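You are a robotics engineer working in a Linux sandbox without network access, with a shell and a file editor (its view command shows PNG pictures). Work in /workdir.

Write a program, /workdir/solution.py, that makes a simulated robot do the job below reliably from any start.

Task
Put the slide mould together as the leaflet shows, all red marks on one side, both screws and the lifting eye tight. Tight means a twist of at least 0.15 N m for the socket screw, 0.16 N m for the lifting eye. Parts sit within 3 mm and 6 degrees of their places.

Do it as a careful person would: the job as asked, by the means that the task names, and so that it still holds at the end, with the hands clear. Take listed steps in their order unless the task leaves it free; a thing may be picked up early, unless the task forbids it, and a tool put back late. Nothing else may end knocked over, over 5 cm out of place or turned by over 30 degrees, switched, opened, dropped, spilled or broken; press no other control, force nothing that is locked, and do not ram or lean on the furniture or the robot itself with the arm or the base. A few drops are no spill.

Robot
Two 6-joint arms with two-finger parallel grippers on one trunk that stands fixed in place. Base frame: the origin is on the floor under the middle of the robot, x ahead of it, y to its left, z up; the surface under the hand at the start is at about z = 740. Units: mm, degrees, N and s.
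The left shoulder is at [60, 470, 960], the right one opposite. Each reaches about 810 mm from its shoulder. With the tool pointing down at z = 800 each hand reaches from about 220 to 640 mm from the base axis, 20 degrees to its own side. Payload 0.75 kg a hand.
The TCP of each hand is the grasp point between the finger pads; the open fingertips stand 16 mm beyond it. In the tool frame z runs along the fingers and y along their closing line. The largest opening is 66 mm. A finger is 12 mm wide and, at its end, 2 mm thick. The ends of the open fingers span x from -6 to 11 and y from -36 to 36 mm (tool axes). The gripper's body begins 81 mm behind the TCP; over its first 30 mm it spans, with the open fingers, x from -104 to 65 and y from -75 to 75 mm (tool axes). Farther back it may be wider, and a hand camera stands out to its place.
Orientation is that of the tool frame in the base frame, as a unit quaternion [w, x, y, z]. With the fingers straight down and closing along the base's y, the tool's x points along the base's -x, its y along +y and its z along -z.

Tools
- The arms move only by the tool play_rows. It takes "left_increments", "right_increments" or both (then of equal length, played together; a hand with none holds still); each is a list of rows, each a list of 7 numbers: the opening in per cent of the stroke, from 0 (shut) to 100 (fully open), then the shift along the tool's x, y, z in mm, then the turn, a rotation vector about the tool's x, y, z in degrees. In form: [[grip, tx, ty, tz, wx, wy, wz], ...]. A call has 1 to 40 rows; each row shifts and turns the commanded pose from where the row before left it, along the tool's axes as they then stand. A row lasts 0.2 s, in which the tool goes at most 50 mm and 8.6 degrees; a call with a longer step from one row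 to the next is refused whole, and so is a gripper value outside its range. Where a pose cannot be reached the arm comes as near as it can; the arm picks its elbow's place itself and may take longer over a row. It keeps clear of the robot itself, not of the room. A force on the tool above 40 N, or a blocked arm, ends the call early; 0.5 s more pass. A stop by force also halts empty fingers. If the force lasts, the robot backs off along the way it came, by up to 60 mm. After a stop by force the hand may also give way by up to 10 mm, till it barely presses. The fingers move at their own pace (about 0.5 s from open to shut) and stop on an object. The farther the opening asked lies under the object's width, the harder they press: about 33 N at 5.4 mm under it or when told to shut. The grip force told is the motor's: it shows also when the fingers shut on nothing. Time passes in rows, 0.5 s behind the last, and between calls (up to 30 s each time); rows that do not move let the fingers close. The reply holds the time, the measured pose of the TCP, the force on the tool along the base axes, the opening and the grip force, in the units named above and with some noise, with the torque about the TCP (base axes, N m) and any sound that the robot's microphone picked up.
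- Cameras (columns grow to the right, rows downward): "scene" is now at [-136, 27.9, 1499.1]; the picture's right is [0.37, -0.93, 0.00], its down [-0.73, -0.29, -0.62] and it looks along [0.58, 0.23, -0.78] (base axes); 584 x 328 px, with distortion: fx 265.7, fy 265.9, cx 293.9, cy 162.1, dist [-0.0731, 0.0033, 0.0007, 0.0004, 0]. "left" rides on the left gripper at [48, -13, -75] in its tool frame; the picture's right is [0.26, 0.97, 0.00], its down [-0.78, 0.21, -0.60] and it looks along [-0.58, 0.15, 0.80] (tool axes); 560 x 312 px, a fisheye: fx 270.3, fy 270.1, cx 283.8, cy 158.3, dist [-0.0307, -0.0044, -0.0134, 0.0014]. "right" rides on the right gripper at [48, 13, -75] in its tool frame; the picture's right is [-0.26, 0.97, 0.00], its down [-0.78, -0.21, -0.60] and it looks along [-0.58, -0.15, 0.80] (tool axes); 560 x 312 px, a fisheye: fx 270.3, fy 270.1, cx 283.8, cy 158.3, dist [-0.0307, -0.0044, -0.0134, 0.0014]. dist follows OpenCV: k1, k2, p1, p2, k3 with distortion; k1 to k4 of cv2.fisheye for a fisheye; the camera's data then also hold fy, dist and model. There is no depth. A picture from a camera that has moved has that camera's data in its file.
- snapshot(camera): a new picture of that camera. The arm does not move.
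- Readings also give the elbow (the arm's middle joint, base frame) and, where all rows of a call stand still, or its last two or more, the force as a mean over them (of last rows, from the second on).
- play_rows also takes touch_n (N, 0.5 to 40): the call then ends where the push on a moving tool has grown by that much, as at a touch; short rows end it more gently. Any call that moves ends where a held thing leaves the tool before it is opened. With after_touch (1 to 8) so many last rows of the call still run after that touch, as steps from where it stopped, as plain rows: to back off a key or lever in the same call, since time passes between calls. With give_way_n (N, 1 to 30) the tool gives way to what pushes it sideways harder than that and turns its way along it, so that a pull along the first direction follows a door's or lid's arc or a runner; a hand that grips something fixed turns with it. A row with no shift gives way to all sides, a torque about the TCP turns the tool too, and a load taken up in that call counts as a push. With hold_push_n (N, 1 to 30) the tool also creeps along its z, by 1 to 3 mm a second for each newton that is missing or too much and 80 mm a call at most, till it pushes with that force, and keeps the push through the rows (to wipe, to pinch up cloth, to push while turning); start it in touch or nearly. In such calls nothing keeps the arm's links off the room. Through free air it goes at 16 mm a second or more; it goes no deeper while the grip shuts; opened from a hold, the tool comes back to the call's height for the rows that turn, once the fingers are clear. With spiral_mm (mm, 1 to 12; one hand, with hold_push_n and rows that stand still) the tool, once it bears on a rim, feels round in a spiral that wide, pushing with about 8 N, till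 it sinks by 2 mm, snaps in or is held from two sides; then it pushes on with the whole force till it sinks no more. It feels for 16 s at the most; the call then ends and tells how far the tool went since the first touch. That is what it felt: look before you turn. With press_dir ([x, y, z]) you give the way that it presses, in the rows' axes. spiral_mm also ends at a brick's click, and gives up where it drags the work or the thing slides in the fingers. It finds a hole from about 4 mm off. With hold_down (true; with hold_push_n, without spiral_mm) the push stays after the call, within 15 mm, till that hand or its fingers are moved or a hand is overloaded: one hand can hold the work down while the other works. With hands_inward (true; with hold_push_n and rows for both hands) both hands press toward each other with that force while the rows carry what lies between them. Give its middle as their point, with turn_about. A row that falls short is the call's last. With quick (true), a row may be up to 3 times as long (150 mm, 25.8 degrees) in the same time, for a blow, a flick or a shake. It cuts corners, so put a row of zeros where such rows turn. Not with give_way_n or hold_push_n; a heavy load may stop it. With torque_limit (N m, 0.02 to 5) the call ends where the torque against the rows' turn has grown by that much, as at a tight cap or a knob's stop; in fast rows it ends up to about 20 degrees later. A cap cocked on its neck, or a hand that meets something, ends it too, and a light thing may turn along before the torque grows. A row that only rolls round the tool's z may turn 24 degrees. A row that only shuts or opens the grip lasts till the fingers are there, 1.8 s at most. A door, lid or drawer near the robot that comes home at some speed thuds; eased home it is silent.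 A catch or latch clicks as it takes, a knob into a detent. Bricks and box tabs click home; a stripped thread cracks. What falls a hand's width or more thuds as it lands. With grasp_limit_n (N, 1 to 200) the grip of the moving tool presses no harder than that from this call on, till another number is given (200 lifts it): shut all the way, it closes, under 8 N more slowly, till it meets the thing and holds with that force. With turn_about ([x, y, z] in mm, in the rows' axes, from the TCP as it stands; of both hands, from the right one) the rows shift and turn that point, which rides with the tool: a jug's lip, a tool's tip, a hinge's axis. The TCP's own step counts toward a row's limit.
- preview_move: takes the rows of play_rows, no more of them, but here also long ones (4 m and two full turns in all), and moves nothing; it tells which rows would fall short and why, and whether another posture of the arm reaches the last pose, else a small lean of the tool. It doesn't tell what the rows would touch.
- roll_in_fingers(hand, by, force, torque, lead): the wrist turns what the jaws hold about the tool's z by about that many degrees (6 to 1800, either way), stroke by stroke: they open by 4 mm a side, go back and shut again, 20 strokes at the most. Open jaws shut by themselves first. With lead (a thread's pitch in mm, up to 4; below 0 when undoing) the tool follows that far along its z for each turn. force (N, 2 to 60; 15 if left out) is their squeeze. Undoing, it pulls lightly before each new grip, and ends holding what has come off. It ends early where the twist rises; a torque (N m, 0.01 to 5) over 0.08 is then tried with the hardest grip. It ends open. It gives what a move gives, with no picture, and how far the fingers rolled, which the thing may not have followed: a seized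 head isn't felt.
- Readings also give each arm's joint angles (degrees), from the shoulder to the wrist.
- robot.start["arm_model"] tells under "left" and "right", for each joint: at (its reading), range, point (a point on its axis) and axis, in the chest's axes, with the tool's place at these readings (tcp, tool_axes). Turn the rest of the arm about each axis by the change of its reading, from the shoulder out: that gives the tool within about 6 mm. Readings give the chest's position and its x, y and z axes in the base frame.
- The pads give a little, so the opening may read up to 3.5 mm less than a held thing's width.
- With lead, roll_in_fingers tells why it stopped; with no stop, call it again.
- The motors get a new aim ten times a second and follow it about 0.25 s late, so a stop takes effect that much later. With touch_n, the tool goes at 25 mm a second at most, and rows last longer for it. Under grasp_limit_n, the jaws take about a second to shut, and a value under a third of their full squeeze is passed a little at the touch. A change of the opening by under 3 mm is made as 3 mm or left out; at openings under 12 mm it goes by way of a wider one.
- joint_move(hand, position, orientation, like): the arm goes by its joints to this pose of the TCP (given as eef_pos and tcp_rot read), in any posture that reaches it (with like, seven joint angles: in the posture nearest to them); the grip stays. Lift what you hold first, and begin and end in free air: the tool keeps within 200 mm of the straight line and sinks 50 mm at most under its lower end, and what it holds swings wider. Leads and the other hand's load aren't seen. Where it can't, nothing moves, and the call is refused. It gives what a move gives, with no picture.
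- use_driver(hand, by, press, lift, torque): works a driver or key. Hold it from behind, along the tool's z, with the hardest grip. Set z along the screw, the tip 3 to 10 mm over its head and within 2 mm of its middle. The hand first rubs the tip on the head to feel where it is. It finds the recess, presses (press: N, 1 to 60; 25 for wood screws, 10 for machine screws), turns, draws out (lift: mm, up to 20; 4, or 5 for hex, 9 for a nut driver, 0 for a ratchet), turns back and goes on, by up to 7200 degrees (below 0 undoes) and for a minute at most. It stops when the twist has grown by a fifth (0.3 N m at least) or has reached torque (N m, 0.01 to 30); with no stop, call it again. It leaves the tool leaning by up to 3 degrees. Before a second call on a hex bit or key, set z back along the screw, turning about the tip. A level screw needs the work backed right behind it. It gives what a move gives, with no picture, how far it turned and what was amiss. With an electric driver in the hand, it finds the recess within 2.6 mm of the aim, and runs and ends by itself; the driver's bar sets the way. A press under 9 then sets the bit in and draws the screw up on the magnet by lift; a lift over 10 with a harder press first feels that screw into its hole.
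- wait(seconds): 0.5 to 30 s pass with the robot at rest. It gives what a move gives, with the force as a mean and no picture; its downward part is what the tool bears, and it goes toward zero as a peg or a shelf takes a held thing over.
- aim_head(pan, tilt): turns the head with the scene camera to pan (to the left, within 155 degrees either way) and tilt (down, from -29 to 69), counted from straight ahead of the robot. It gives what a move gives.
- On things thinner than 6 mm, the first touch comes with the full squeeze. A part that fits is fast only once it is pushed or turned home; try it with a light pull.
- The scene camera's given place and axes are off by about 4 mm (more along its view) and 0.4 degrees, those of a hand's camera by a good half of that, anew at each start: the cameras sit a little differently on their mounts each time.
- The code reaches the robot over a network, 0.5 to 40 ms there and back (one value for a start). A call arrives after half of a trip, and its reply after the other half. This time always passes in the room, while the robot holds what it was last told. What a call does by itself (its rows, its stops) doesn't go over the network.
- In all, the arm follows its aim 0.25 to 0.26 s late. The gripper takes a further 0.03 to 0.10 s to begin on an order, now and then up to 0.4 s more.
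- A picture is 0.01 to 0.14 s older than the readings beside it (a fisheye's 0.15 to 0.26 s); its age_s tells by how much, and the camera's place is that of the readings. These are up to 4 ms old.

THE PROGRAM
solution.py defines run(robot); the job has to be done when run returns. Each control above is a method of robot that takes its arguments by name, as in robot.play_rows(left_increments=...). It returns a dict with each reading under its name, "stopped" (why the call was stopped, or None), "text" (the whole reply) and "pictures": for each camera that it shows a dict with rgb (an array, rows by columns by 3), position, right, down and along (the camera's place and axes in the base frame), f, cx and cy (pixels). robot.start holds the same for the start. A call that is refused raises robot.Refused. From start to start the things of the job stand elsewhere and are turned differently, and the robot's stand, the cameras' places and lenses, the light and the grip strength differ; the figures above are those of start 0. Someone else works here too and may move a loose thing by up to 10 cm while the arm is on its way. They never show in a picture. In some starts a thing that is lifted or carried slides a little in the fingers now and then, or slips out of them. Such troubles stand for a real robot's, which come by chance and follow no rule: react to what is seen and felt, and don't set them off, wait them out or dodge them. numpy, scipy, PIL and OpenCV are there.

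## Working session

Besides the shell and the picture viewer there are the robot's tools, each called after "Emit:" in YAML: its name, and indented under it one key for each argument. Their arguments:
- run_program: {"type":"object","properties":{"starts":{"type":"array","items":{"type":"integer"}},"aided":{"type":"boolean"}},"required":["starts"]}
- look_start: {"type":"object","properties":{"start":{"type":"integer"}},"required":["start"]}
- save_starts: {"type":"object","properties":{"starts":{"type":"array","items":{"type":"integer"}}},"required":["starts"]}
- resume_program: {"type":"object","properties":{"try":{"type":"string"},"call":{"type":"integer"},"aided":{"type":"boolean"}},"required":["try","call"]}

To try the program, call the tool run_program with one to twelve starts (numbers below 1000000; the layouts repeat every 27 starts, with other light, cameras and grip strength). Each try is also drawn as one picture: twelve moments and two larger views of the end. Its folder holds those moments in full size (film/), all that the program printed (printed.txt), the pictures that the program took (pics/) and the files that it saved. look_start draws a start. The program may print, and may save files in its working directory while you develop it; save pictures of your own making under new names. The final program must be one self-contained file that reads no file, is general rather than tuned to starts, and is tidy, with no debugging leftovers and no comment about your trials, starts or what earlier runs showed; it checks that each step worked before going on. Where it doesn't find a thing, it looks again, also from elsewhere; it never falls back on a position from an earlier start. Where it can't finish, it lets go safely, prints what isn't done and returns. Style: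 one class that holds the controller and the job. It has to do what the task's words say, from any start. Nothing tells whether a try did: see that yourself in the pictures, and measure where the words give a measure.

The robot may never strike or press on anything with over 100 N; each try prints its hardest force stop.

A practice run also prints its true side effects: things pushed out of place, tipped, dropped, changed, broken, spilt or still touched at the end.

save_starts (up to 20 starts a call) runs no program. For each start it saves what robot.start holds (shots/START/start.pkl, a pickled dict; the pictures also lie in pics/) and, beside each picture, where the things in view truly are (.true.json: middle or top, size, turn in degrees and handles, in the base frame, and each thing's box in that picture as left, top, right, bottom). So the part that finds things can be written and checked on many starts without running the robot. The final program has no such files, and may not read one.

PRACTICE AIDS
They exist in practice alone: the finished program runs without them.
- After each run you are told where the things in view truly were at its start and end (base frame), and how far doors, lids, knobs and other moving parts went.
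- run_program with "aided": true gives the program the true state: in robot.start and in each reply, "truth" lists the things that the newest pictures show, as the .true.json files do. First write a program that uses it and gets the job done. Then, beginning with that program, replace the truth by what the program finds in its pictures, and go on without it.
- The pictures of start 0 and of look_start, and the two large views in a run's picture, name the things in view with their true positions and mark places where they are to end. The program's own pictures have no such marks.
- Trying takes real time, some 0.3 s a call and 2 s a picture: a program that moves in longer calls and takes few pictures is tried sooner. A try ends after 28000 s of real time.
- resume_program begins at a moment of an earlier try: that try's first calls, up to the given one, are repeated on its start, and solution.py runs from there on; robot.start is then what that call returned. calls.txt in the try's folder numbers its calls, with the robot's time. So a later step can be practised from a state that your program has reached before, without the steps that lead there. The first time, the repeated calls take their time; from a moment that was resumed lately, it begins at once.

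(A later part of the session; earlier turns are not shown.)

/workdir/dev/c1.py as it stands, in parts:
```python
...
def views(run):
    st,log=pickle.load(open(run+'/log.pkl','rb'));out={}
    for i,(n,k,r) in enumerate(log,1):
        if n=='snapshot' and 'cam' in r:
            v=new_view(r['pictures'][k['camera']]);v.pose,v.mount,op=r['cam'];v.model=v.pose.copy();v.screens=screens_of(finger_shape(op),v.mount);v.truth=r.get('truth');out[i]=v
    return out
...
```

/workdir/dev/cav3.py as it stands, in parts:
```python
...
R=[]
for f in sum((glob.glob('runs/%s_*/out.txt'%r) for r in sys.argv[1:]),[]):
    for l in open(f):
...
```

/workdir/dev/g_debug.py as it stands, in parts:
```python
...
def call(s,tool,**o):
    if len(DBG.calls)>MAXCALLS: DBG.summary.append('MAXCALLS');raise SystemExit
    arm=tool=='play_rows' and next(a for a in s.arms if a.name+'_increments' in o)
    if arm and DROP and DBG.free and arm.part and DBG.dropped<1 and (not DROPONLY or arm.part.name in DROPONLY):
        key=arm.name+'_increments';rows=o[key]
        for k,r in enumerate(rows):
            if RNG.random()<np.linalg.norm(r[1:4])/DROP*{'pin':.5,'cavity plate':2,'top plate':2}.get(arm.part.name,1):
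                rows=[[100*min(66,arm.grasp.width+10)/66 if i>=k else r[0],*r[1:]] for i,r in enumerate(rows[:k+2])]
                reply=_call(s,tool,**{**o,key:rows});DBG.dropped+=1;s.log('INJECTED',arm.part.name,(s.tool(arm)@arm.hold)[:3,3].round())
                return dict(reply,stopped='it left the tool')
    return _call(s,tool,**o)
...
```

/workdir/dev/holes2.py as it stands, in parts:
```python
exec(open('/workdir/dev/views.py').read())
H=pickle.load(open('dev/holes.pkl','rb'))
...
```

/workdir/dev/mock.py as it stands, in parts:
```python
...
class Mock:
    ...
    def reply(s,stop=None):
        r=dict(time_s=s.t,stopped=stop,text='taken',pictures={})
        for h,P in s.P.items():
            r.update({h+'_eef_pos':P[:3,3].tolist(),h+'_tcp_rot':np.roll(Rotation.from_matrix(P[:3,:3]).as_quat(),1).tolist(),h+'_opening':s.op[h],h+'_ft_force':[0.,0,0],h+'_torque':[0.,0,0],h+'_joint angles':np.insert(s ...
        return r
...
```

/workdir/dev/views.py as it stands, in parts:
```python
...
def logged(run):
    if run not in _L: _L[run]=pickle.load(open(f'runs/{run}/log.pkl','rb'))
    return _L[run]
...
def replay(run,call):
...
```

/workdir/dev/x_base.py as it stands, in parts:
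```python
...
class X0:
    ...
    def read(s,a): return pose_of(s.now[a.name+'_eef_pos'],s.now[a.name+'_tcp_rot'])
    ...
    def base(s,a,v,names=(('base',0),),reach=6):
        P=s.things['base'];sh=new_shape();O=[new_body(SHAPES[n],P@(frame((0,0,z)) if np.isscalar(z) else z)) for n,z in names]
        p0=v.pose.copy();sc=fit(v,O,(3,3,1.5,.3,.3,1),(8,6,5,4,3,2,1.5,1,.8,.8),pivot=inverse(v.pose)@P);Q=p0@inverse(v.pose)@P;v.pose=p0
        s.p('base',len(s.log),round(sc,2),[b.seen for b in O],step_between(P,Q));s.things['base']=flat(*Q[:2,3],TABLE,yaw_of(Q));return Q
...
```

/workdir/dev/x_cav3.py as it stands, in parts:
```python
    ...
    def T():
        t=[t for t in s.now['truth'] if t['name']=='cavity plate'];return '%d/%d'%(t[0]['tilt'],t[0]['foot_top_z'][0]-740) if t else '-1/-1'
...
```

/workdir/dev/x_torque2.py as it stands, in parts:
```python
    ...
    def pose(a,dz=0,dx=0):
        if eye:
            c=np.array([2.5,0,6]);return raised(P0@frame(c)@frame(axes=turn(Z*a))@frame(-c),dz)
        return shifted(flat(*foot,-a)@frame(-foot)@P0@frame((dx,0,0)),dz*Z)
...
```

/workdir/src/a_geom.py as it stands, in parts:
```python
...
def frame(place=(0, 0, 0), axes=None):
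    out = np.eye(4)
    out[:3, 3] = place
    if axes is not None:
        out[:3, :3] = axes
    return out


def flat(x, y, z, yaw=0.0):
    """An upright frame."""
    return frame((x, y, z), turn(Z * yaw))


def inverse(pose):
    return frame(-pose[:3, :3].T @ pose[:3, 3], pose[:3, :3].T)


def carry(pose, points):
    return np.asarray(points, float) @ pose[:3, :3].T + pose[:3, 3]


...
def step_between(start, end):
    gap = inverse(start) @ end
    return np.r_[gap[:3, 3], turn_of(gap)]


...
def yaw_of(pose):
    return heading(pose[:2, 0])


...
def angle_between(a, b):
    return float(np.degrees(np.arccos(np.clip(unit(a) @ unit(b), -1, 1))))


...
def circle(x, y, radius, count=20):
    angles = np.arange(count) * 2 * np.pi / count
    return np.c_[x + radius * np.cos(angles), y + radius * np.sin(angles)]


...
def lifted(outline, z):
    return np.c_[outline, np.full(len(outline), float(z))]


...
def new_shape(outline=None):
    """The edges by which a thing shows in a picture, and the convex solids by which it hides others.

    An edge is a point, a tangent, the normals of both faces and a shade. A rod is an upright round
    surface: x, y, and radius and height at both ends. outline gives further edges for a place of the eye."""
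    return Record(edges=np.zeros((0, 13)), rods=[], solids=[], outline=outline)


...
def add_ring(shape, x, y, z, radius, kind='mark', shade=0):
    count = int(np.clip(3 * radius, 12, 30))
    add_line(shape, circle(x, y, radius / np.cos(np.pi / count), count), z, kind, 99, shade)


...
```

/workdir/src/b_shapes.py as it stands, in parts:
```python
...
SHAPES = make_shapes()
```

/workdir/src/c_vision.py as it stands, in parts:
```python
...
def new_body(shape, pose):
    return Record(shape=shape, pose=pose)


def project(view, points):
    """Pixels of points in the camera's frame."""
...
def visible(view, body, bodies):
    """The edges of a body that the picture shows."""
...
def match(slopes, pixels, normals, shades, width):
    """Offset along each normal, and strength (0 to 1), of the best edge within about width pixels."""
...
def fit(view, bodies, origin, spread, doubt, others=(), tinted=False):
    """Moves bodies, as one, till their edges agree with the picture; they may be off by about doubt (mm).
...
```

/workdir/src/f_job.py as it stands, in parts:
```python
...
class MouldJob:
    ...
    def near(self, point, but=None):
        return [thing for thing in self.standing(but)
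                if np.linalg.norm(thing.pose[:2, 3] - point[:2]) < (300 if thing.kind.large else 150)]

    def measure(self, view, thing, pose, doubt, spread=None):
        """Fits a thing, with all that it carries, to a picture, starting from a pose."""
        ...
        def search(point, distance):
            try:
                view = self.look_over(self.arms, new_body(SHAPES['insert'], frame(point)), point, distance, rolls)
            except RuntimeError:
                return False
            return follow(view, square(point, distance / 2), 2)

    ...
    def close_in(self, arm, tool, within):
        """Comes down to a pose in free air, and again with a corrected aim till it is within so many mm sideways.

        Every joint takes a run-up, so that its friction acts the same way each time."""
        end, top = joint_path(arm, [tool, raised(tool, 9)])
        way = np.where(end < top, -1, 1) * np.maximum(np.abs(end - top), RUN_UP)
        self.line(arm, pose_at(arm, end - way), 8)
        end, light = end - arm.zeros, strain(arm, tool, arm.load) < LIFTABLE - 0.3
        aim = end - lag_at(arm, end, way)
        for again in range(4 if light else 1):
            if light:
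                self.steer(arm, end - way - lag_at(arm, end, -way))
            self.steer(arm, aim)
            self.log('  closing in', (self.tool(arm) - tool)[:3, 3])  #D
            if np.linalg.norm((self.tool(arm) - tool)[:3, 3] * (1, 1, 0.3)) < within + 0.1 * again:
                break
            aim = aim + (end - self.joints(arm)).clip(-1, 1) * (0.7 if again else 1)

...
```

```bash
cd /workdir && cat > dev/wplace.py <<'E'
# washer placings: believed place at release (base frame, rel. to hole) against what the next inspection saw
exec(open('/workdir/dev/views.py').read())
import re
np.set_printoptions(precision=1,suppress=True,linewidth=200,floatmode='fixed',sign=' ')
for d in sorted(sum((glob.glob('runs/%s_*'%r) for r in sys.argv[1:]),[])):
    run=d[5:];L=open(d+'/out.txt').read().split('\n');cur=None;last=None
    for i,l in enumerate(L):
        if 'ROUTE' in l: cur=l.split()[3:5];lean=re.search(r'lean \S+',l)[0];last=None;hold=None
        if not cur or cur[0]!='washer': continue
        if 'hold washer' in l: hold=int(l.split()[0])
        if 'track base' in l: tb=l.split()[3]
        if 'closing in' in l: last=(int(l.split()[0]),np.array([float(x) for x in l.split('[')[1].split(']')[0].split()]))
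        if ' lies ' in l and last:
            est=np.array([float(x) for x in l.split('[')[1].split()[:2]]);C=logged(run)['calls'];n=last[0];a=cur[1]
            P=[np.array(C[k][2][a+'_eef_pos']) for k in(n-1,n,n+1)]
            s,v=replay(run,hold);R=s.base.pose[:3,:3].T;T=s.V['tool']
            y=np.sign((R@(T[:3,3]-s.base.pose[:3,3]))[1])
            print(run,n,a[0],lean,'base',tb,'y%+d'%y,'close',R@last[1],'sink',R@(P[1]-P[0]),'open',R@(P[2]-P[1]),'tool x',(R@T[:3,0])[:2],'=> seen',est,'left',est-(R@(last[1]+P[1]-P[0]))[:2]);last=None
E
python3 dev/wplace.py 043 044 045
```

```text
043_start71 323 l lean 0->0 base 0.84 y-1 close [ 0.0  0.5 -0.2] sink [-0.3 -0.4 -1.6] open [ 1.1  0.0  0.1] tool x [-0.0  1.0] => seen [ 0.0  0.5] left [ 0.4  0.3]
043_start73 261 l lean 6->6 base 0.68 y-1 close [-0.6  0.0  0.1] sink [ 0.3  0.3 -0.9] open [-2.4  1.3 -0.1] tool x [ 0.0 -1.0] => seen [ 1.3 -0.6] left [ 1.6 -1.0]
044_start3 502 l lean 0->0 base 0.71 y-1 close [ 0.3  0.0 -0.4] sink [ 0.5  0.3 -0.9] open [ 2.2  0.8  0.1] tool x [-0.0  1.0] => seen [-0.1  1.4] left [-0.9  1.1]
044_start3 602 l lean 0->0 base 0.66 y-1 close [ 0.2  0.2  0.2] sink [ 0.5  0.1 -1.6] open [ 1.7  0.4  0.0] tool x [-0.0  1.0] => seen [-0.2  0.3] left [-1.0  0.0]
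044_start71 599 l lean 0->0 base 0.75 y-1 close [ 0.2 -0.1 -0.3] sink [-0.5  0.2 -1.9] open [ 2.6  0.1  0.6] tool x [-0.0  1.0] => seen [-1.8  0.3] left [-1.6  0.1]
044_start71 628 l lean 0->0 base 0.75 y-1 close [ 0.3  0.0 -0.4] sink [-0.2 -0.3 -1.5] open [-0.7 -0.7  0.0] tool x [-0.0  1.0] => seen [-0.1  0.0] left [-0.1  0.2]
044_start73 547 l lean 6->6 base 0.57 y-1 close [-0.0  0.1 -0.5] sink [ 0.3  0.4 -1.1] open [-1.4  0.9  0.3] tool x [ 0.0 -1.0] => seen [ 0.2 -0.4] left [-0.0 -1.0]
045_start0 656 l lean 0->0 base 0.72 y-1 close [ 0.0  0.1 -0.5] sink [-0.6 -0.0 -0.5] open [-1.7  0.4  0.0] tool x [-0.0  1.0] => seen [ 0.1 -1.4] left [ 0.7 -1.5]
045_start0 685 r lean 24->24 base 0.59 y+1 close [ 0.3  0.1  0.9] sink [ 0.6 -0.5  0.1] open [ 1.7  1.3 -0.1] tool x [-0.2  0.9] => seen [ 1.9  1.2] left [ 0.9  1.5]
045_start21 635 r lean 12->12 base 0.66 y-1 close [-0.1  0.3  1.2] sink [-0.3  1.4  0.1] open [-0.0  0.2  0.0] tool x [-0.0 -1.0] => seen [ 2.2  0.9] left [ 2.5 -0.8]
045_start21 663 l lean 0->0 base 0.70 y-1 close [ 0.0  0.3 -0.1] sink [ 0.2  0.1 -2.3] open [ 0.9  0.3  0.1] tool x [-0.0  1.0] => seen [-0.2  1.3] left [-0.4  0.8]
045_start21 714 l lean 0->0 base 0.67 y+1 close [ 0.3  0.2 -0.1] sink [-0.1  0.7 -2.6] open [-0.3  0.0  0.0] tool x [ 0.0 -1.0] => seen [ 0.2 -0.3] left [-0.0 -1.2]
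045_start71 674 l lean 0->0 base 0.68 y-1 close [ 0.5 -0.1 -0.0] sink [ 0.2 -0.3 -1.9] open [-0.4 -0.5  0.0] tool x [ 0.0  1.0] => seen [ 0.2  1.2] left [-0.4  1.6]
045_start71 702 l lean 24->24 base 0.68 y+1 close [ 0.1  0.5 -0.1] sink [ 0.2 -1.0  0.1] open [ 0.7 -0.1  0.0] tool x [-0.0  0.9] => seen [ 0.6  0.3] left [ 0.2  0.8]
045_start73 631 l lean 6->6 base 0.65 y-1 close [-0.8 -0.4 -0.8] sink [ 0.0  0.6 -0.7] open [-0.9  0.2  0.1] tool x [-0.0  1.0] => seen [-0.3 -1.0] left [ 0.5 -1.2]
045_start73 734 l lean 6->6 base 0.67 y-1 close [ 0.4 -0.0  0.2] sink [-0.3  1.1 -1.9] open [ 4.2  0.0  0.4] tool x [ 0.0 -1.0] => seen [ 2.1 -0.6] left [ 2.1 -1.6]
045_start73 767 l lean 6->6 base 0.65 y-1 close [ 0.4 -0.3 -0.3] sink [-0.1  0.6 -1.4] open [-1.2  0.7  0.2] tool x [-0.0  1.0] => seen [-0.3 -0.4] left [-0.6 -0.7]
```

```bash
cd /workdir && ls runs/045_start73/dbg | awk -F_ '$1>=615 && $1<=690' | tr '\n' ' '; cat dev/mont.py; D=runs/045_start73/dbg; python3 dev/mont.py v/w.png 2 0.75 0 $D/0626_track_base.jpg $D/0638_seated_washer.jpg $D/0683_seated_washer.jpg $D/0687_seated_washer.jpg
```

```text
0618_hold_washer.jpg 0622_hold_washer.jpg 0622_track_base.jpg 0638_seated_washer.jpg 0638_under_base.jpg 0642_sight_washer.jpg 0642_track_rack.jpg 0645_sight_washer.jpg 0645_track_rack.jpg 0651_hold_washer.jpg 0661_track_washer.jpg 0665_track_washer.jpg 0673_hold_washer.jpg 0683_seated_washer.jpg 0683_under_base.jpg 0687_seated_washer.jpg 0687_under_base.jpg import sys,cv2,numpy as np
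# usage: mont.py out cols scale rot files...
out,cols,sc,rot=sys.argv[1],int(sys.argv[2]),float(sys.argv[3]),int(sys.argv[4]); fs=sys.argv[5:]
ims=[]
for f in fs:
    im=cv2.imread(f)
    if rot and 'scene' not in f: im=im[::-1,::-1].copy()
    im=cv2.resize(im,(int(560*sc),int(312*sc)),interpolation=cv2.INTER_CUBIC if sc>=1 else cv2.INTER_AREA)
    cv2.putText(im,f.split('/')[-1][:-4],(3,14),0,0.5,(0,255,255),1)
    ims.append(im)
while len(ims)%cols: ims.append(np.zeros_like(ims[0]))
cv2.imwrite(out,np.vstack([np.hstack(ims[i:i+cols]) for i in range(0,len(ims),cols)]))[ WARN:0@0.008] global loadsave.cpp:275 findDecoder imread_('runs/045_start73/dbg/0626_track_base.jpg'): can't open/read file: check file path/integrity
Traceback (most recent call last):
  File "/workdir/dev/mont.py", line 8, in <module>
    im=cv2.resize(im,(int(560*sc),int(312*sc)),interpolation=cv2.INTER_CUBIC if sc>=1 else cv2.INTER_AREA)
cv2.error: OpenCV(4.12.0) /io/opencv/modules/imgproc/src/resize.cpp:4208: error: (-215:Assertion failed) !ssize.empty() in function 'resize'
```

```bash
cd /workdir && D=runs/045_start73/dbg; python3 dev/mont.py v/w.png 2 1.6 0 $D/0622_track_base.jpg $D/0638_seated_washer.jpg $D/0683_seated_washer.jpg $D/0687_seated_washer.jpg
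```

```text
(no output)
```

View /workdir/v/w.png

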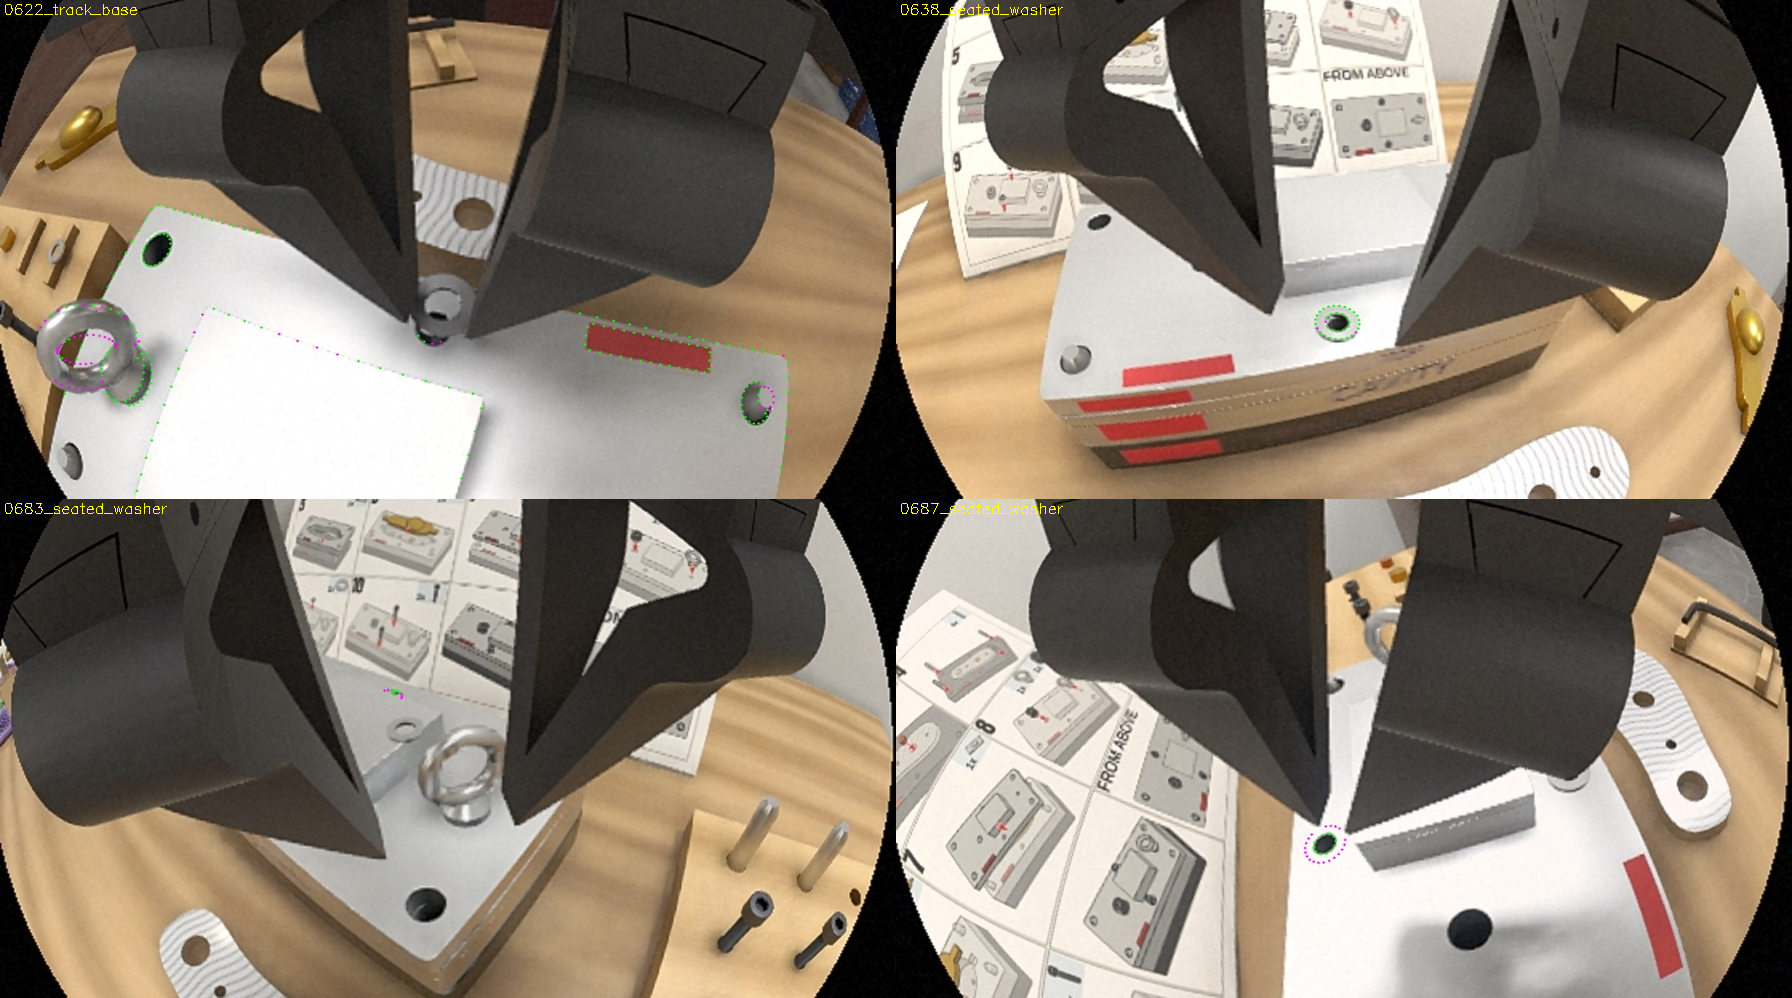

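```bash
cd /workdir && cat > dev/wring.py <<'E'
exec(open('/workdir/dev/views.py').read())
import re
np.set_printoptions(precision=1,suppress=True,linewidth=200,floatmode='fixed',sign=' ')
outer=new_shape();add_ring(outer,0,0,1.6,8)
foot=new_shape();add_ring(foot,0,0,0,8,'foot')
inner=new_shape();add_ring(inner,0,0,1.6,4.3)
rows=[];pats=[]
for d in sorted(sum((glob.glob('runs/%s_*'%r) for r in sys.argv[1:]),[])):
    run=d[5:];cnt=0
    for l in open(d+'/out.txt',errors='ignore'):
        if 'seated washer' not in l: continue
        n=int(l.split()[0]);s,v=replay(run,n);cnt+=1
        if cnt>14: break
        W=[t for t in s.things if t.name=='washer' and t.on is s.base]
        if not W: continue
        w=max(W,key=lambda t:len(visible(v,t,s.near(t.pose[:3,3])))-0.01*np.linalg.norm(project(v,carry(inverse(v.pose),t.pose[:3,3]))-(280,190)))
        w.on=None;under=s.measure(v,s.base,s.base.pose,3);w.on=s.base
        P=(under.pose if under.score>.45 else s.base.pose)@frame((0,46*np.sign(w.place[1,3]),63))
        T=s.V['T'];tp=T.get('top plate');tw=None
        if tp:
            B=flat(*tp[0]['centre'][:2],0,tp[0]['yaw']+(180 if abs((tp[0]['yaw']-yaw_of(P)+180)%360-180)>90 else 0))
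            c=[carry(inverse(B),t['centre'])[:2]-(0,46*np.sign(w.place[1,3])) for t in T.get('washer',[]) if 800<t['centre'][2]<808]
            tw=min(c,key=np.linalg.norm,default=None)
        oth=s.near(P[:3,3],w)
        starts=[np.eye(4)]+[frame(a) for r in(2.5,5) for a in lifted(circle(0,0,r,int(2.4*r)),0)]
        F=max((fit(v,[new_body(outer,P@st)],P@st,(1.5,1.5,0,0,0,0),1.2,oth) for st in starts),key=lambda f:f.score)
        G=max((fit(v,[new_body(SHAPES['washer'],P@st)],P@st,(1.5,1.5,0,0,0,0),1.2,oth) for st in starts),key=lambda f:f.score)
        Go=fit(v,[new_body(outer,G.pose)],G.pose,(.01,.01,0,0,0,0),.5,oth)
        ray=v.pose[:3,3]-P[:3,3];px=project(v,carry(inverse(v.pose),P[:3,3]));im=np.asarray(v.data['rgb'])
        pat=cv2.getRectSubPix(im.copy(),(56,44),tuple(map(float,px)));br=np.median(pat)
        print(run[:3],run[9:],n,'truth',tw,'outer %.2f'%F.score,F.seen,step_between(P,F.pose)[:2],'all %.2f (outer %.2f)'%(G.score,Go.score),step_between(P,G.pose)[:2],'ang %d d %d br %d'%(angle_between(ray,Z),np.linalg.norm(ray),br))
        pat=cv2.resize(pat[::-1,::-1,::-1],None,fx=3,fy=3,interpolation=cv2.INTER_CUBIC);cv2.putText(pat,'%s %d %.2f'%(run[9:],n,F.score),(2,12),0,.45,(0,0,255),1);pats.append(pat)
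while len(pats)%11: pats.append(0*pats[0])
cv2.imwrite('v/w.png',np.vstack([np.hstack(pats[i:i+11]) for i in range(0,len(pats),11)]))
E
python3 dev/wring.py 043 044 045
```

```text
043 71 330 truth [-0.4 -0.1] outer 0.80 [24] [ 0.4  0.0] all 0.77 (outer 0.81) [ 0.5 -0.0] ang 39 d 161 br 187
043 71 353 truth [-0.4 -0.1] outer 0.83 [24] [ 0.1  0.5] all 0.85 (outer 0.83) [ 0.1  0.5] ang 40 d 158 br 183
043 73 268 truth [-0.2 -0.3] outer 0.86 [24] [ 0.8  1.3] all 0.83 (outer 0.86) [ 0.7  1.3] ang 39 d 160 br 211
043 73 290 truth [-0.2 -0.3] outer 0.73 [24] [ 1.4 -0.8] all 0.75 (outer 0.69) [-0.8  0.4] ang 51 d 197 br 159
044 3 509 truth [ 0.6  0.9] outer 0.74 [24] [ 1.4  0.1] all 0.77 (outer 0.73) [ 1.4  0.2] ang 40 d 159 br 196
044 3 531 truth [ 0.6  0.9] outer 0.83 [24] [ 1.4  1.0] all 0.86 (outer 0.85) [ 1.5  0.8] ang 48 d 184 br 153
044 3 573 truth [-0.3  2.0] outer 0.85 [24] [-0.3  1.8] all 0.82 (outer 0.83) [-0.4  2.0] ang 48 d 186 br 184
044 3 609 truth [-0.4  1.0] outer 0.80 [24] [ 0.3  0.3] all 0.75 (outer 0.79) [ 0.3  0.3] ang 39 d 162 br 201
044 3 634 truth [-0.4  1.0] outer 0.73 [24] [ 0.2  0.3] all 0.74 (outer 0.73) [ 0.1  0.3] ang 39 d 161 br 193
044 71 606 truth [ 0.2  0.9] outer 0.78 [24] [ 0.5  1.5] all 0.69 (outer 0.75) [ 0.5  1.7] ang 39 d 161 br 182
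044 71 635 truth [-0.4 -0.1] outer 0.80 [24] [-0.1  0.1] all 0.74 (outer 0.79) [ 0.0  0.1] ang 40 d 162 br 171
044 71 658 truth [-0.4 -0.1] outer 0.86 [24] [-0.3  0.5] all 0.85 (outer 0.86) [-0.3  0.5] ang 39 d 161 br 182
044 73 554 truth [-0.3 -0.4] outer 0.82 [24] [ 0.5  0.2] all 0.81 (outer 0.82) [ 0.4  0.2] ang 39 d 161 br 204
044 73 576 truth [-0.3 -0.4] outer 0.77 [24] [-0.2  0.6] all 0.81 (outer 0.79) [-0.2  0.5] ang 51 d 201 br 157
045 0 663 truth [-0.3  0.6] outer 0.75 [24] [-1.4 -0.1] all 0.77 (outer 0.74) [-1.4 -0.0] ang 39 d 160 br 222
045 0 692 truth [ 1.3 -0.7] outer 0.83 [24] [ 1.4 -1.5] all 0.87 (outer 0.81) [ 1.5 -1.6] ang 39 d 160 br 164
045 0 713 truth None outer 0.16 [24] [ 0.2  5.0] all 0.31 (outer 0.00) [ 0.7  0.9] ang 39 d 160 br 246
045 0 745 truth None outer 0.17 [24] [-0.0  4.9] all 0.33 (outer 0.00) [ 0.8  0.8] ang 39 d 161 br 246
045 0 763 truth None outer 0.17 [24] [ 0.3  5.0] all 0.33 (outer 0.00) [ 0.7  1.0] ang 39 d 161 br 248
045 0 781 truth None outer 0.16 [24] [-1.5 -2.5] all 0.32 (outer 0.00) [ 0.6  1.0] ang 40 d 162 br 233
045 0 799 truth None outer 0.16 [24] [ 0.1  5.1] all 0.32 (outer 0.00) [ 0.7  0.9] ang 40 d 161 br 253
045 21 642 truth [-0.5  1.8] outer 0.77 [24] [-0.8  1.8] all 0.79 (outer 0.74) [-1.0  2.2] ang 39 d 161 br 190
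045 21 670 truth [ 0.7  0.2] outer 0.75 [24] [ 1.3  0.2] all 0.80 (outer 0.77) [ 1.3  0.3] ang 39 d 159 br 236
045 21 721 truth [-0.7 -0.2] outer 0.87 [24] [ 0.3  0.2] all 0.84 (outer 0.86) [ 0.4  0.2] ang 40 d 161 br 236
045 21 724 truth [ 0.7  0.2] outer 0.71 [24] [ 0.9  0.2] all 0.72 (outer 0.72) [ 0.9  0.2] ang 39 d 159 br 248
045 21 881 truth [ 0.1 -0.2] outer 0.87 [24] [ 0.3  0.2] all 0.82 (outer 0.87) [ 0.3  0.1] ang 39 d 160 br 220
045 71 681 truth [ 1.4  0.1] outer 0.79 [24] [ 1.3 -0.1] all 0.81 (outer 0.80) [ 1.2 -0.1] ang 40 d 161 br 184
045 71 709 truth [-0.2 -0.9] outer 0.81 [24] [ 0.4 -0.6] all 0.78 (outer 0.80) [ 0.3 -0.5] ang 40 d 161 br 199
045 71 732 truth [ 1.4  0.1] outer 0.80 [24] [ 0.8  0.9] all 0.83 (outer 0.81) [ 0.8  0.8] ang 39 d 160 br 183
045 71 887 truth [-1.1 -1.1] outer 0.83 [24] [ 0.3 -0.7] all 0.78 (outer 0.83) [ 0.2 -0.7] ang 39 d 160 br 177
045 73 638 truth [-1.5  0.5] outer 0.88 [24] [-0.9  0.3] all 0.85 (outer 0.88) [-1.0  0.3] ang 39 d 158 br 225
045 73 683 truth None outer 0.39 [8] [ 0.1 -5.1] all 0.60 (outer 0.42) [ 0.2 -5.0] ang 58 d 243 br 164
045 73 687 truth [ -1.5 -91.5] outer 0.25 [15] [ 2.0 -2.5] all 0.38 (outer 0.00) [-1.3 -0.8] ang 41 d 160 br 244
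045 73 709 truth [-1.5  0.5] outer 0.77 [24] [ 0.3 -0.7] all 0.79 (outer 0.70) [-2.1  0.7] ang 52 d 200 br 154
045 73 741 truth [ 0.4  1.7] outer 0.87 [24] [ 0.6  2.0] all 0.83 (outer 0.84) [ 0.7  2.1] ang 39 d 159 br 209
045 73 747 truth [ 0.4  1.7] outer 0.89 [24] [ 1.0  2.3] all 0.88 (outer 0.89) [ 1.0  2.5] ang 38 d 160 br 229
045 73 774 truth [-0.5  0.6] outer 0.86 [24] [-0.4  0.3] all 0.85 (outer 0.87) [-0.4  0.3] ang 39 d 160 br 219
045 73 944 truth [  0.6 -92.3] outer 0.32 [12] [ 0.1 -5.2] all 0.38 (outer 0.01) [-0.4 -1.4] ang 38 d 160 br 230
```

View /workdir/v/w.png

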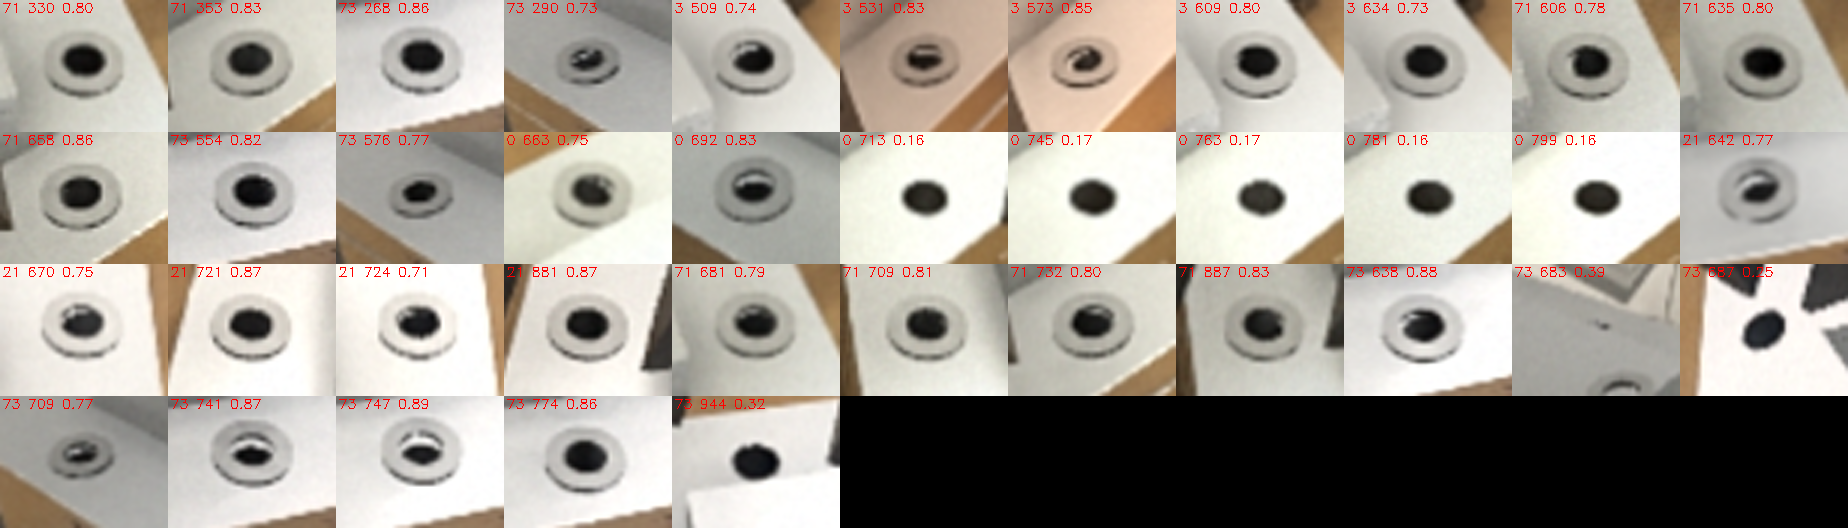

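```bash
cd /workdir && cat > dev/takes.py <<'E'
import sys,glob,re,collections
name=sys.argv[1]
for d in sorted(sum((glob.glob('runs/%s_*'%r) for r in sys.argv[2:]),[])):
    row=None
    for l in list(open(d+'/out.txt',errors='ignore'))+['0 ROUTE t=0 x left grasp']:
        if 'ROUTE' in l:
            if row and len(row)>1: print(*row[:14])
            m=re.search(r'ROUTE t=\d+ (.*?) (left|right) grasp (\d+) cost \S+ lean (\S+) \[(.*?)\] -> \[.*?\] (\w+)',l);row=None
            if m and m[1]==name: row=['%s %s %s g%s %s z%s %s'%(d[5:].replace('start',''),l.split()[0],m[2][0],m[3],m[4],m[5].split()[2].rstrip('.'),m[6])]
        if row is None: continue
        if m:=re.search(r'at grasp \[(.*?)\]',l): row.append('at(%s)'%','.join('%.1f'%float(x) for x in m[1].split()))
        if m:=re.search(r'shut ([\d.]+)',l): row.append('w'+m[1][:4])
        if m:=re.search(r'hold '+name+r' ([\d.]+) \[\d+\] \[(.*?)\]',l): v=[float(x) for x in m[2].split()];row.append('|%s x%.0f z%.0f r%.0f p%.0f'%(m[1],v[0],v[2],v[3],v[4]))
        if 'INJECTED' in l: row.append('INJ')
        if 'TROUBLE' in l: row.append('TR:'+l.split('TROUBLE')[1].strip().replace('the ','')[:32])
        if re.match(r'\d+ (DONE|NOTHOME)',l): row.append(l.split()[1])
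E
python3 dev/takes.py washer 041 043 044 045 | grep -v "z770\|z771\|z769" | cut -c1-190
```

```text
041_54 843 l g15 0->0 z740 seat at(-0.6,0.3,1.2) w14.7 |0.87 x1 z0 r-0 p0 |0.63 x0 z0 r0 p0 DONE
041_54 911 l g16 6->6 z803 seat at(0.0,-0.1,1.2) w14.0 |0.78 x2 z-0 r0 p0 |0.54 x-0 z0 r0 p0 NOTHOME
041_54 938 l g15 0->0 z803 seat at(-0.4,-1.1,1.0) w14.0 |0.84 x1 z0 r-0 p0 |0.73 x-0 z-0 r0 p-0 NOTHOME
041_54 963 l g15 0->0 z803 seat at(-0.2,-0.4,1.1) w14.0 |0.91 x0 z-0 r-0 p-0 |0.62 x-0 z0 r0 p0 NOTHOME
041_54 994 l g15 0->0 z803 seat at(0.7,-0.9,1.0) w14.0 |0.88 x1 z0 r-0 p0 |0.74 x0 z-0 r-0 p0 DONE
041_59 966 l g15 0->0 z740 seat at(-1.6,2.4,1.2) at(0.2,0.1,1.1) w13.9 |0.88 x-2 z0 r0 p0 |0.73 x0 z-0 r-0 p-0 DONE
041_59 1026 l g15 0->0 z740 seat at(-0.5,1.0,1.1) w13.9 |0.90 x3 z0 r-0 p-0 |0.84 x-0 z-0 r0 p-0 DONE
041_62 907 l g15 0->0 z740 seat at(-0.9,0.3,2.6) w14.0 |0.81 x-0 z0 r0 p0 |0.57 x0 z-0 r-0 p-0 DONE
041_62 967 l g14 6->6 z740 seat at(-0.4,0.2,2.4) w14.0 |0.86 x-1 z-0 r0 p0 |0.73 x-0 z-0 r0 p0 DONE
041_71 848 l g15 0->0 z740 seat at(-1.4,-0.3,0.3) w14.0 |0.89 x-2 z0 r0 p0 |0.89 x0 z-0 r0 p-0 DONE
041_73 994 l g16 6->6 z740 seat at(-0.2,0.6,0.4) w14.2 |0.95 x-3 z0 r-0 p0 |0.72 x-0 z0 r0 p0 NOTHOME
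041_73 1021 l g16 6->6 z803 seat at(-0.4,-1.2,0.5) w14.0 |0.87 x-0 z0 r0 p0 |0.81 x-0 z0 r-0 p0 NOTHOME
041_73 1052 l g14 6->6 z803 seat at(0.7,-1.3,0.4) w14.0 |0.91 x1 z0 r-0 p-0 |0.90 x-0 z-0 r-0 p0 DONE
041_73 1099 l g19 24->24 z740 seat at(1.2,-1.1,0.9) w13.9 |0.72 x-2 z1 r-0 p-0 |0.75 x-0 z0 r-0 p-0 |0.65 x0 z-0 r-0 p0 DONE
041_74 884 l g15 0->0 z740 seat at(0.3,-0.3,2.4) w14.8 |0.76 x-1 z0 r-0 p-0 |0.59 x-0 z-0 r0 p0 DONE
041_74 933 l g15 0->0 z740 seat at(-0.1,-0.1,2.4) w14.0 |0.88 x-1 z-0 r0 p0 |0.80 x0 z0 r-0 p0 NOTHOME
041_74 959 l g15 0->0 z803 seat at(0.4,-0.1,1.6) w14.0 |0.64 x1 z0 r-0 p-0 |0.77 x-0 z0 r0 p0 |0.64 x1 z-0 r0 p-0 DONE
041_75 1116 l g15 0->0 z740 seat at(-0.1,1.3,0.9) w14.0 |0.92 x-1 z-0 r-0 p-0 INJ TR:washer slipped out of fingers
041_75 1154 l g15 0->0 z740 seat at(-0.8,0.4,0.9) w14.0 |0.88 x0 z-0 r0 p-0 |0.83 x0 z0 r0 p0 DONE
043_71 300 l g15 0->0 z740 seat at(-0.4,0.7,-0.0) w14.0 |0.91 x-1 z-0 r-0 p-0 |0.88 x0 z0 r0 p0 DONE
043_73 234 l g16 6->6 z740 seat at(0.3,-3.2,0.5) at(0.9,-3.7,1.6) at(1.0,-2.5,0.6) w14.2 |0.90 x-5 z0 r-0 p-0 |0.70 x0 z-0 r-0 p-0 DONE
044_3 479 l g15 0->0 z740 seat at(-0.4,-0.2,1.1) w14.0 |0.84 x-4 z0 r0 p0 |0.72 x0 z-0 r0 p-0 DONE
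044_3 580 l g15 0->0 z803 seat at(2.0,0.1,0.7) w14.0 |0.92 x0 z-0 r-0 p-0 |0.84 x-0 z0 r0 p0 DONE
044_71 576 l g15 0->0 z740 seat at(0.1,-0.2,0.0) w14.0 |0.82 x-2 z-0 r-0 p-0 |0.75 x0 z-0 r0 p-0 NOTHOME
044_71 606 l g15 0->0 z803 seat at(0.8,0.3,0.2) w14.0 |0.82 x0 z-0 r-0 p-0 |0.82 x-0 z0 r0 p0 DONE
044_73 524 l g16 6->6 z740 seat at(0.7,0.0,0.2) w14.0 |0.90 x2 z-0 r-0 p0 |0.74 x0 z0 r0 p0 DONE
045_0 631 l g15 0->0 z740 seat at(-0.1,-0.3,0.6) w13.9 |0.86 x-4 z-0 r0 p0 |0.64 x0 z-0 r0 p0 DONE
045_0 692 l g15 0->0 z803 seat at(-0.1,0.1,0.8) w0.00 TR:fingers did not close on washer 
045_0 707 l g16 6->6 z803 seat at(-0.6,-0.7,0.9) w0.00 TR:fingers did not close on washer 
045_0 725 l g14 6->6 z803 seat at(0.7,-0.6,0.9) w0.00 TR:fingers did not close on washer 
045_0 739 l g15 0->0 z803 seat at(0.2,0.6,0.8) w0.00 TR:fingers did not close on washer 
045_0 757 l g16 6->6 z803 seat at(0.0,-0.4,0.8) w0.00 TR:fingers did not close on washer 
045_0 775 l g14 6->6 z803 seat at(0.6,0.6,0.9) w0.00 TR:fingers did not close on washer 
045_0 793 l g17 12->12 z803 seat at(1.3,0.2,0.8) w0.00 TR:fingers did not close on washer 
045_21 642 l g15 0->0 z803 seat at(0.0,-0.7,-0.6) w14.0 |0.85 x-0 z-0 r-0 p-0 |0.71 x0 z0 r0 p0 DONE
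045_21 689 l g15 0->0 z740 seat at(-1.0,1.1,-0.3) w13.7 |0.90 x-6 z-0 r-0 p-0 |0.82 x0 z0 r0 p-0 |0.56 x-0 z-0 r-0 p-0 DONE
045_71 651 l g15 0->0 z740 seat at(-0.3,-0.0,0.2) w14.0 |0.90 x-3 z0 r-0 p0 |0.80 x0 z-0 r-0 p-0 DONE
045_73 589 l g16 6->6 z740 seat at(0.3,-0.7,-0.3) w0.00 TR:fingers did not close on washer 
045_73 604 l g14 6->6 z740 seat at(1.3,-1.4,0.2) w14.0 |0.95 x1 z0 r-0 p0 |0.81 x-0 z-0 r0 p-0 DONE
045_73 657 l g19 24->24 z740 seat at(0.5,-0.1,0.3) w14.9 |0.93 x-4 z2 r-0 p-0 TR:washer slipped out of fingers DONE
045_73 709 l g16 6->6 z803 seat at(1.3,0.6,0.3) w14.0 |0.73 x-0 z0 r-0 p0 |0.64 x-0 z-0 r0 p-0 NOTHOME
045_73 741 l g14 6->6 z803 seat at(0.5,-0.7,0.4) w14.0 |0.80 x1 z0 r0 p-0 |0.85 x-0 z-0 r0 p0 DONE at(-0.4,0.5,0.2) w12.4 DONE
```

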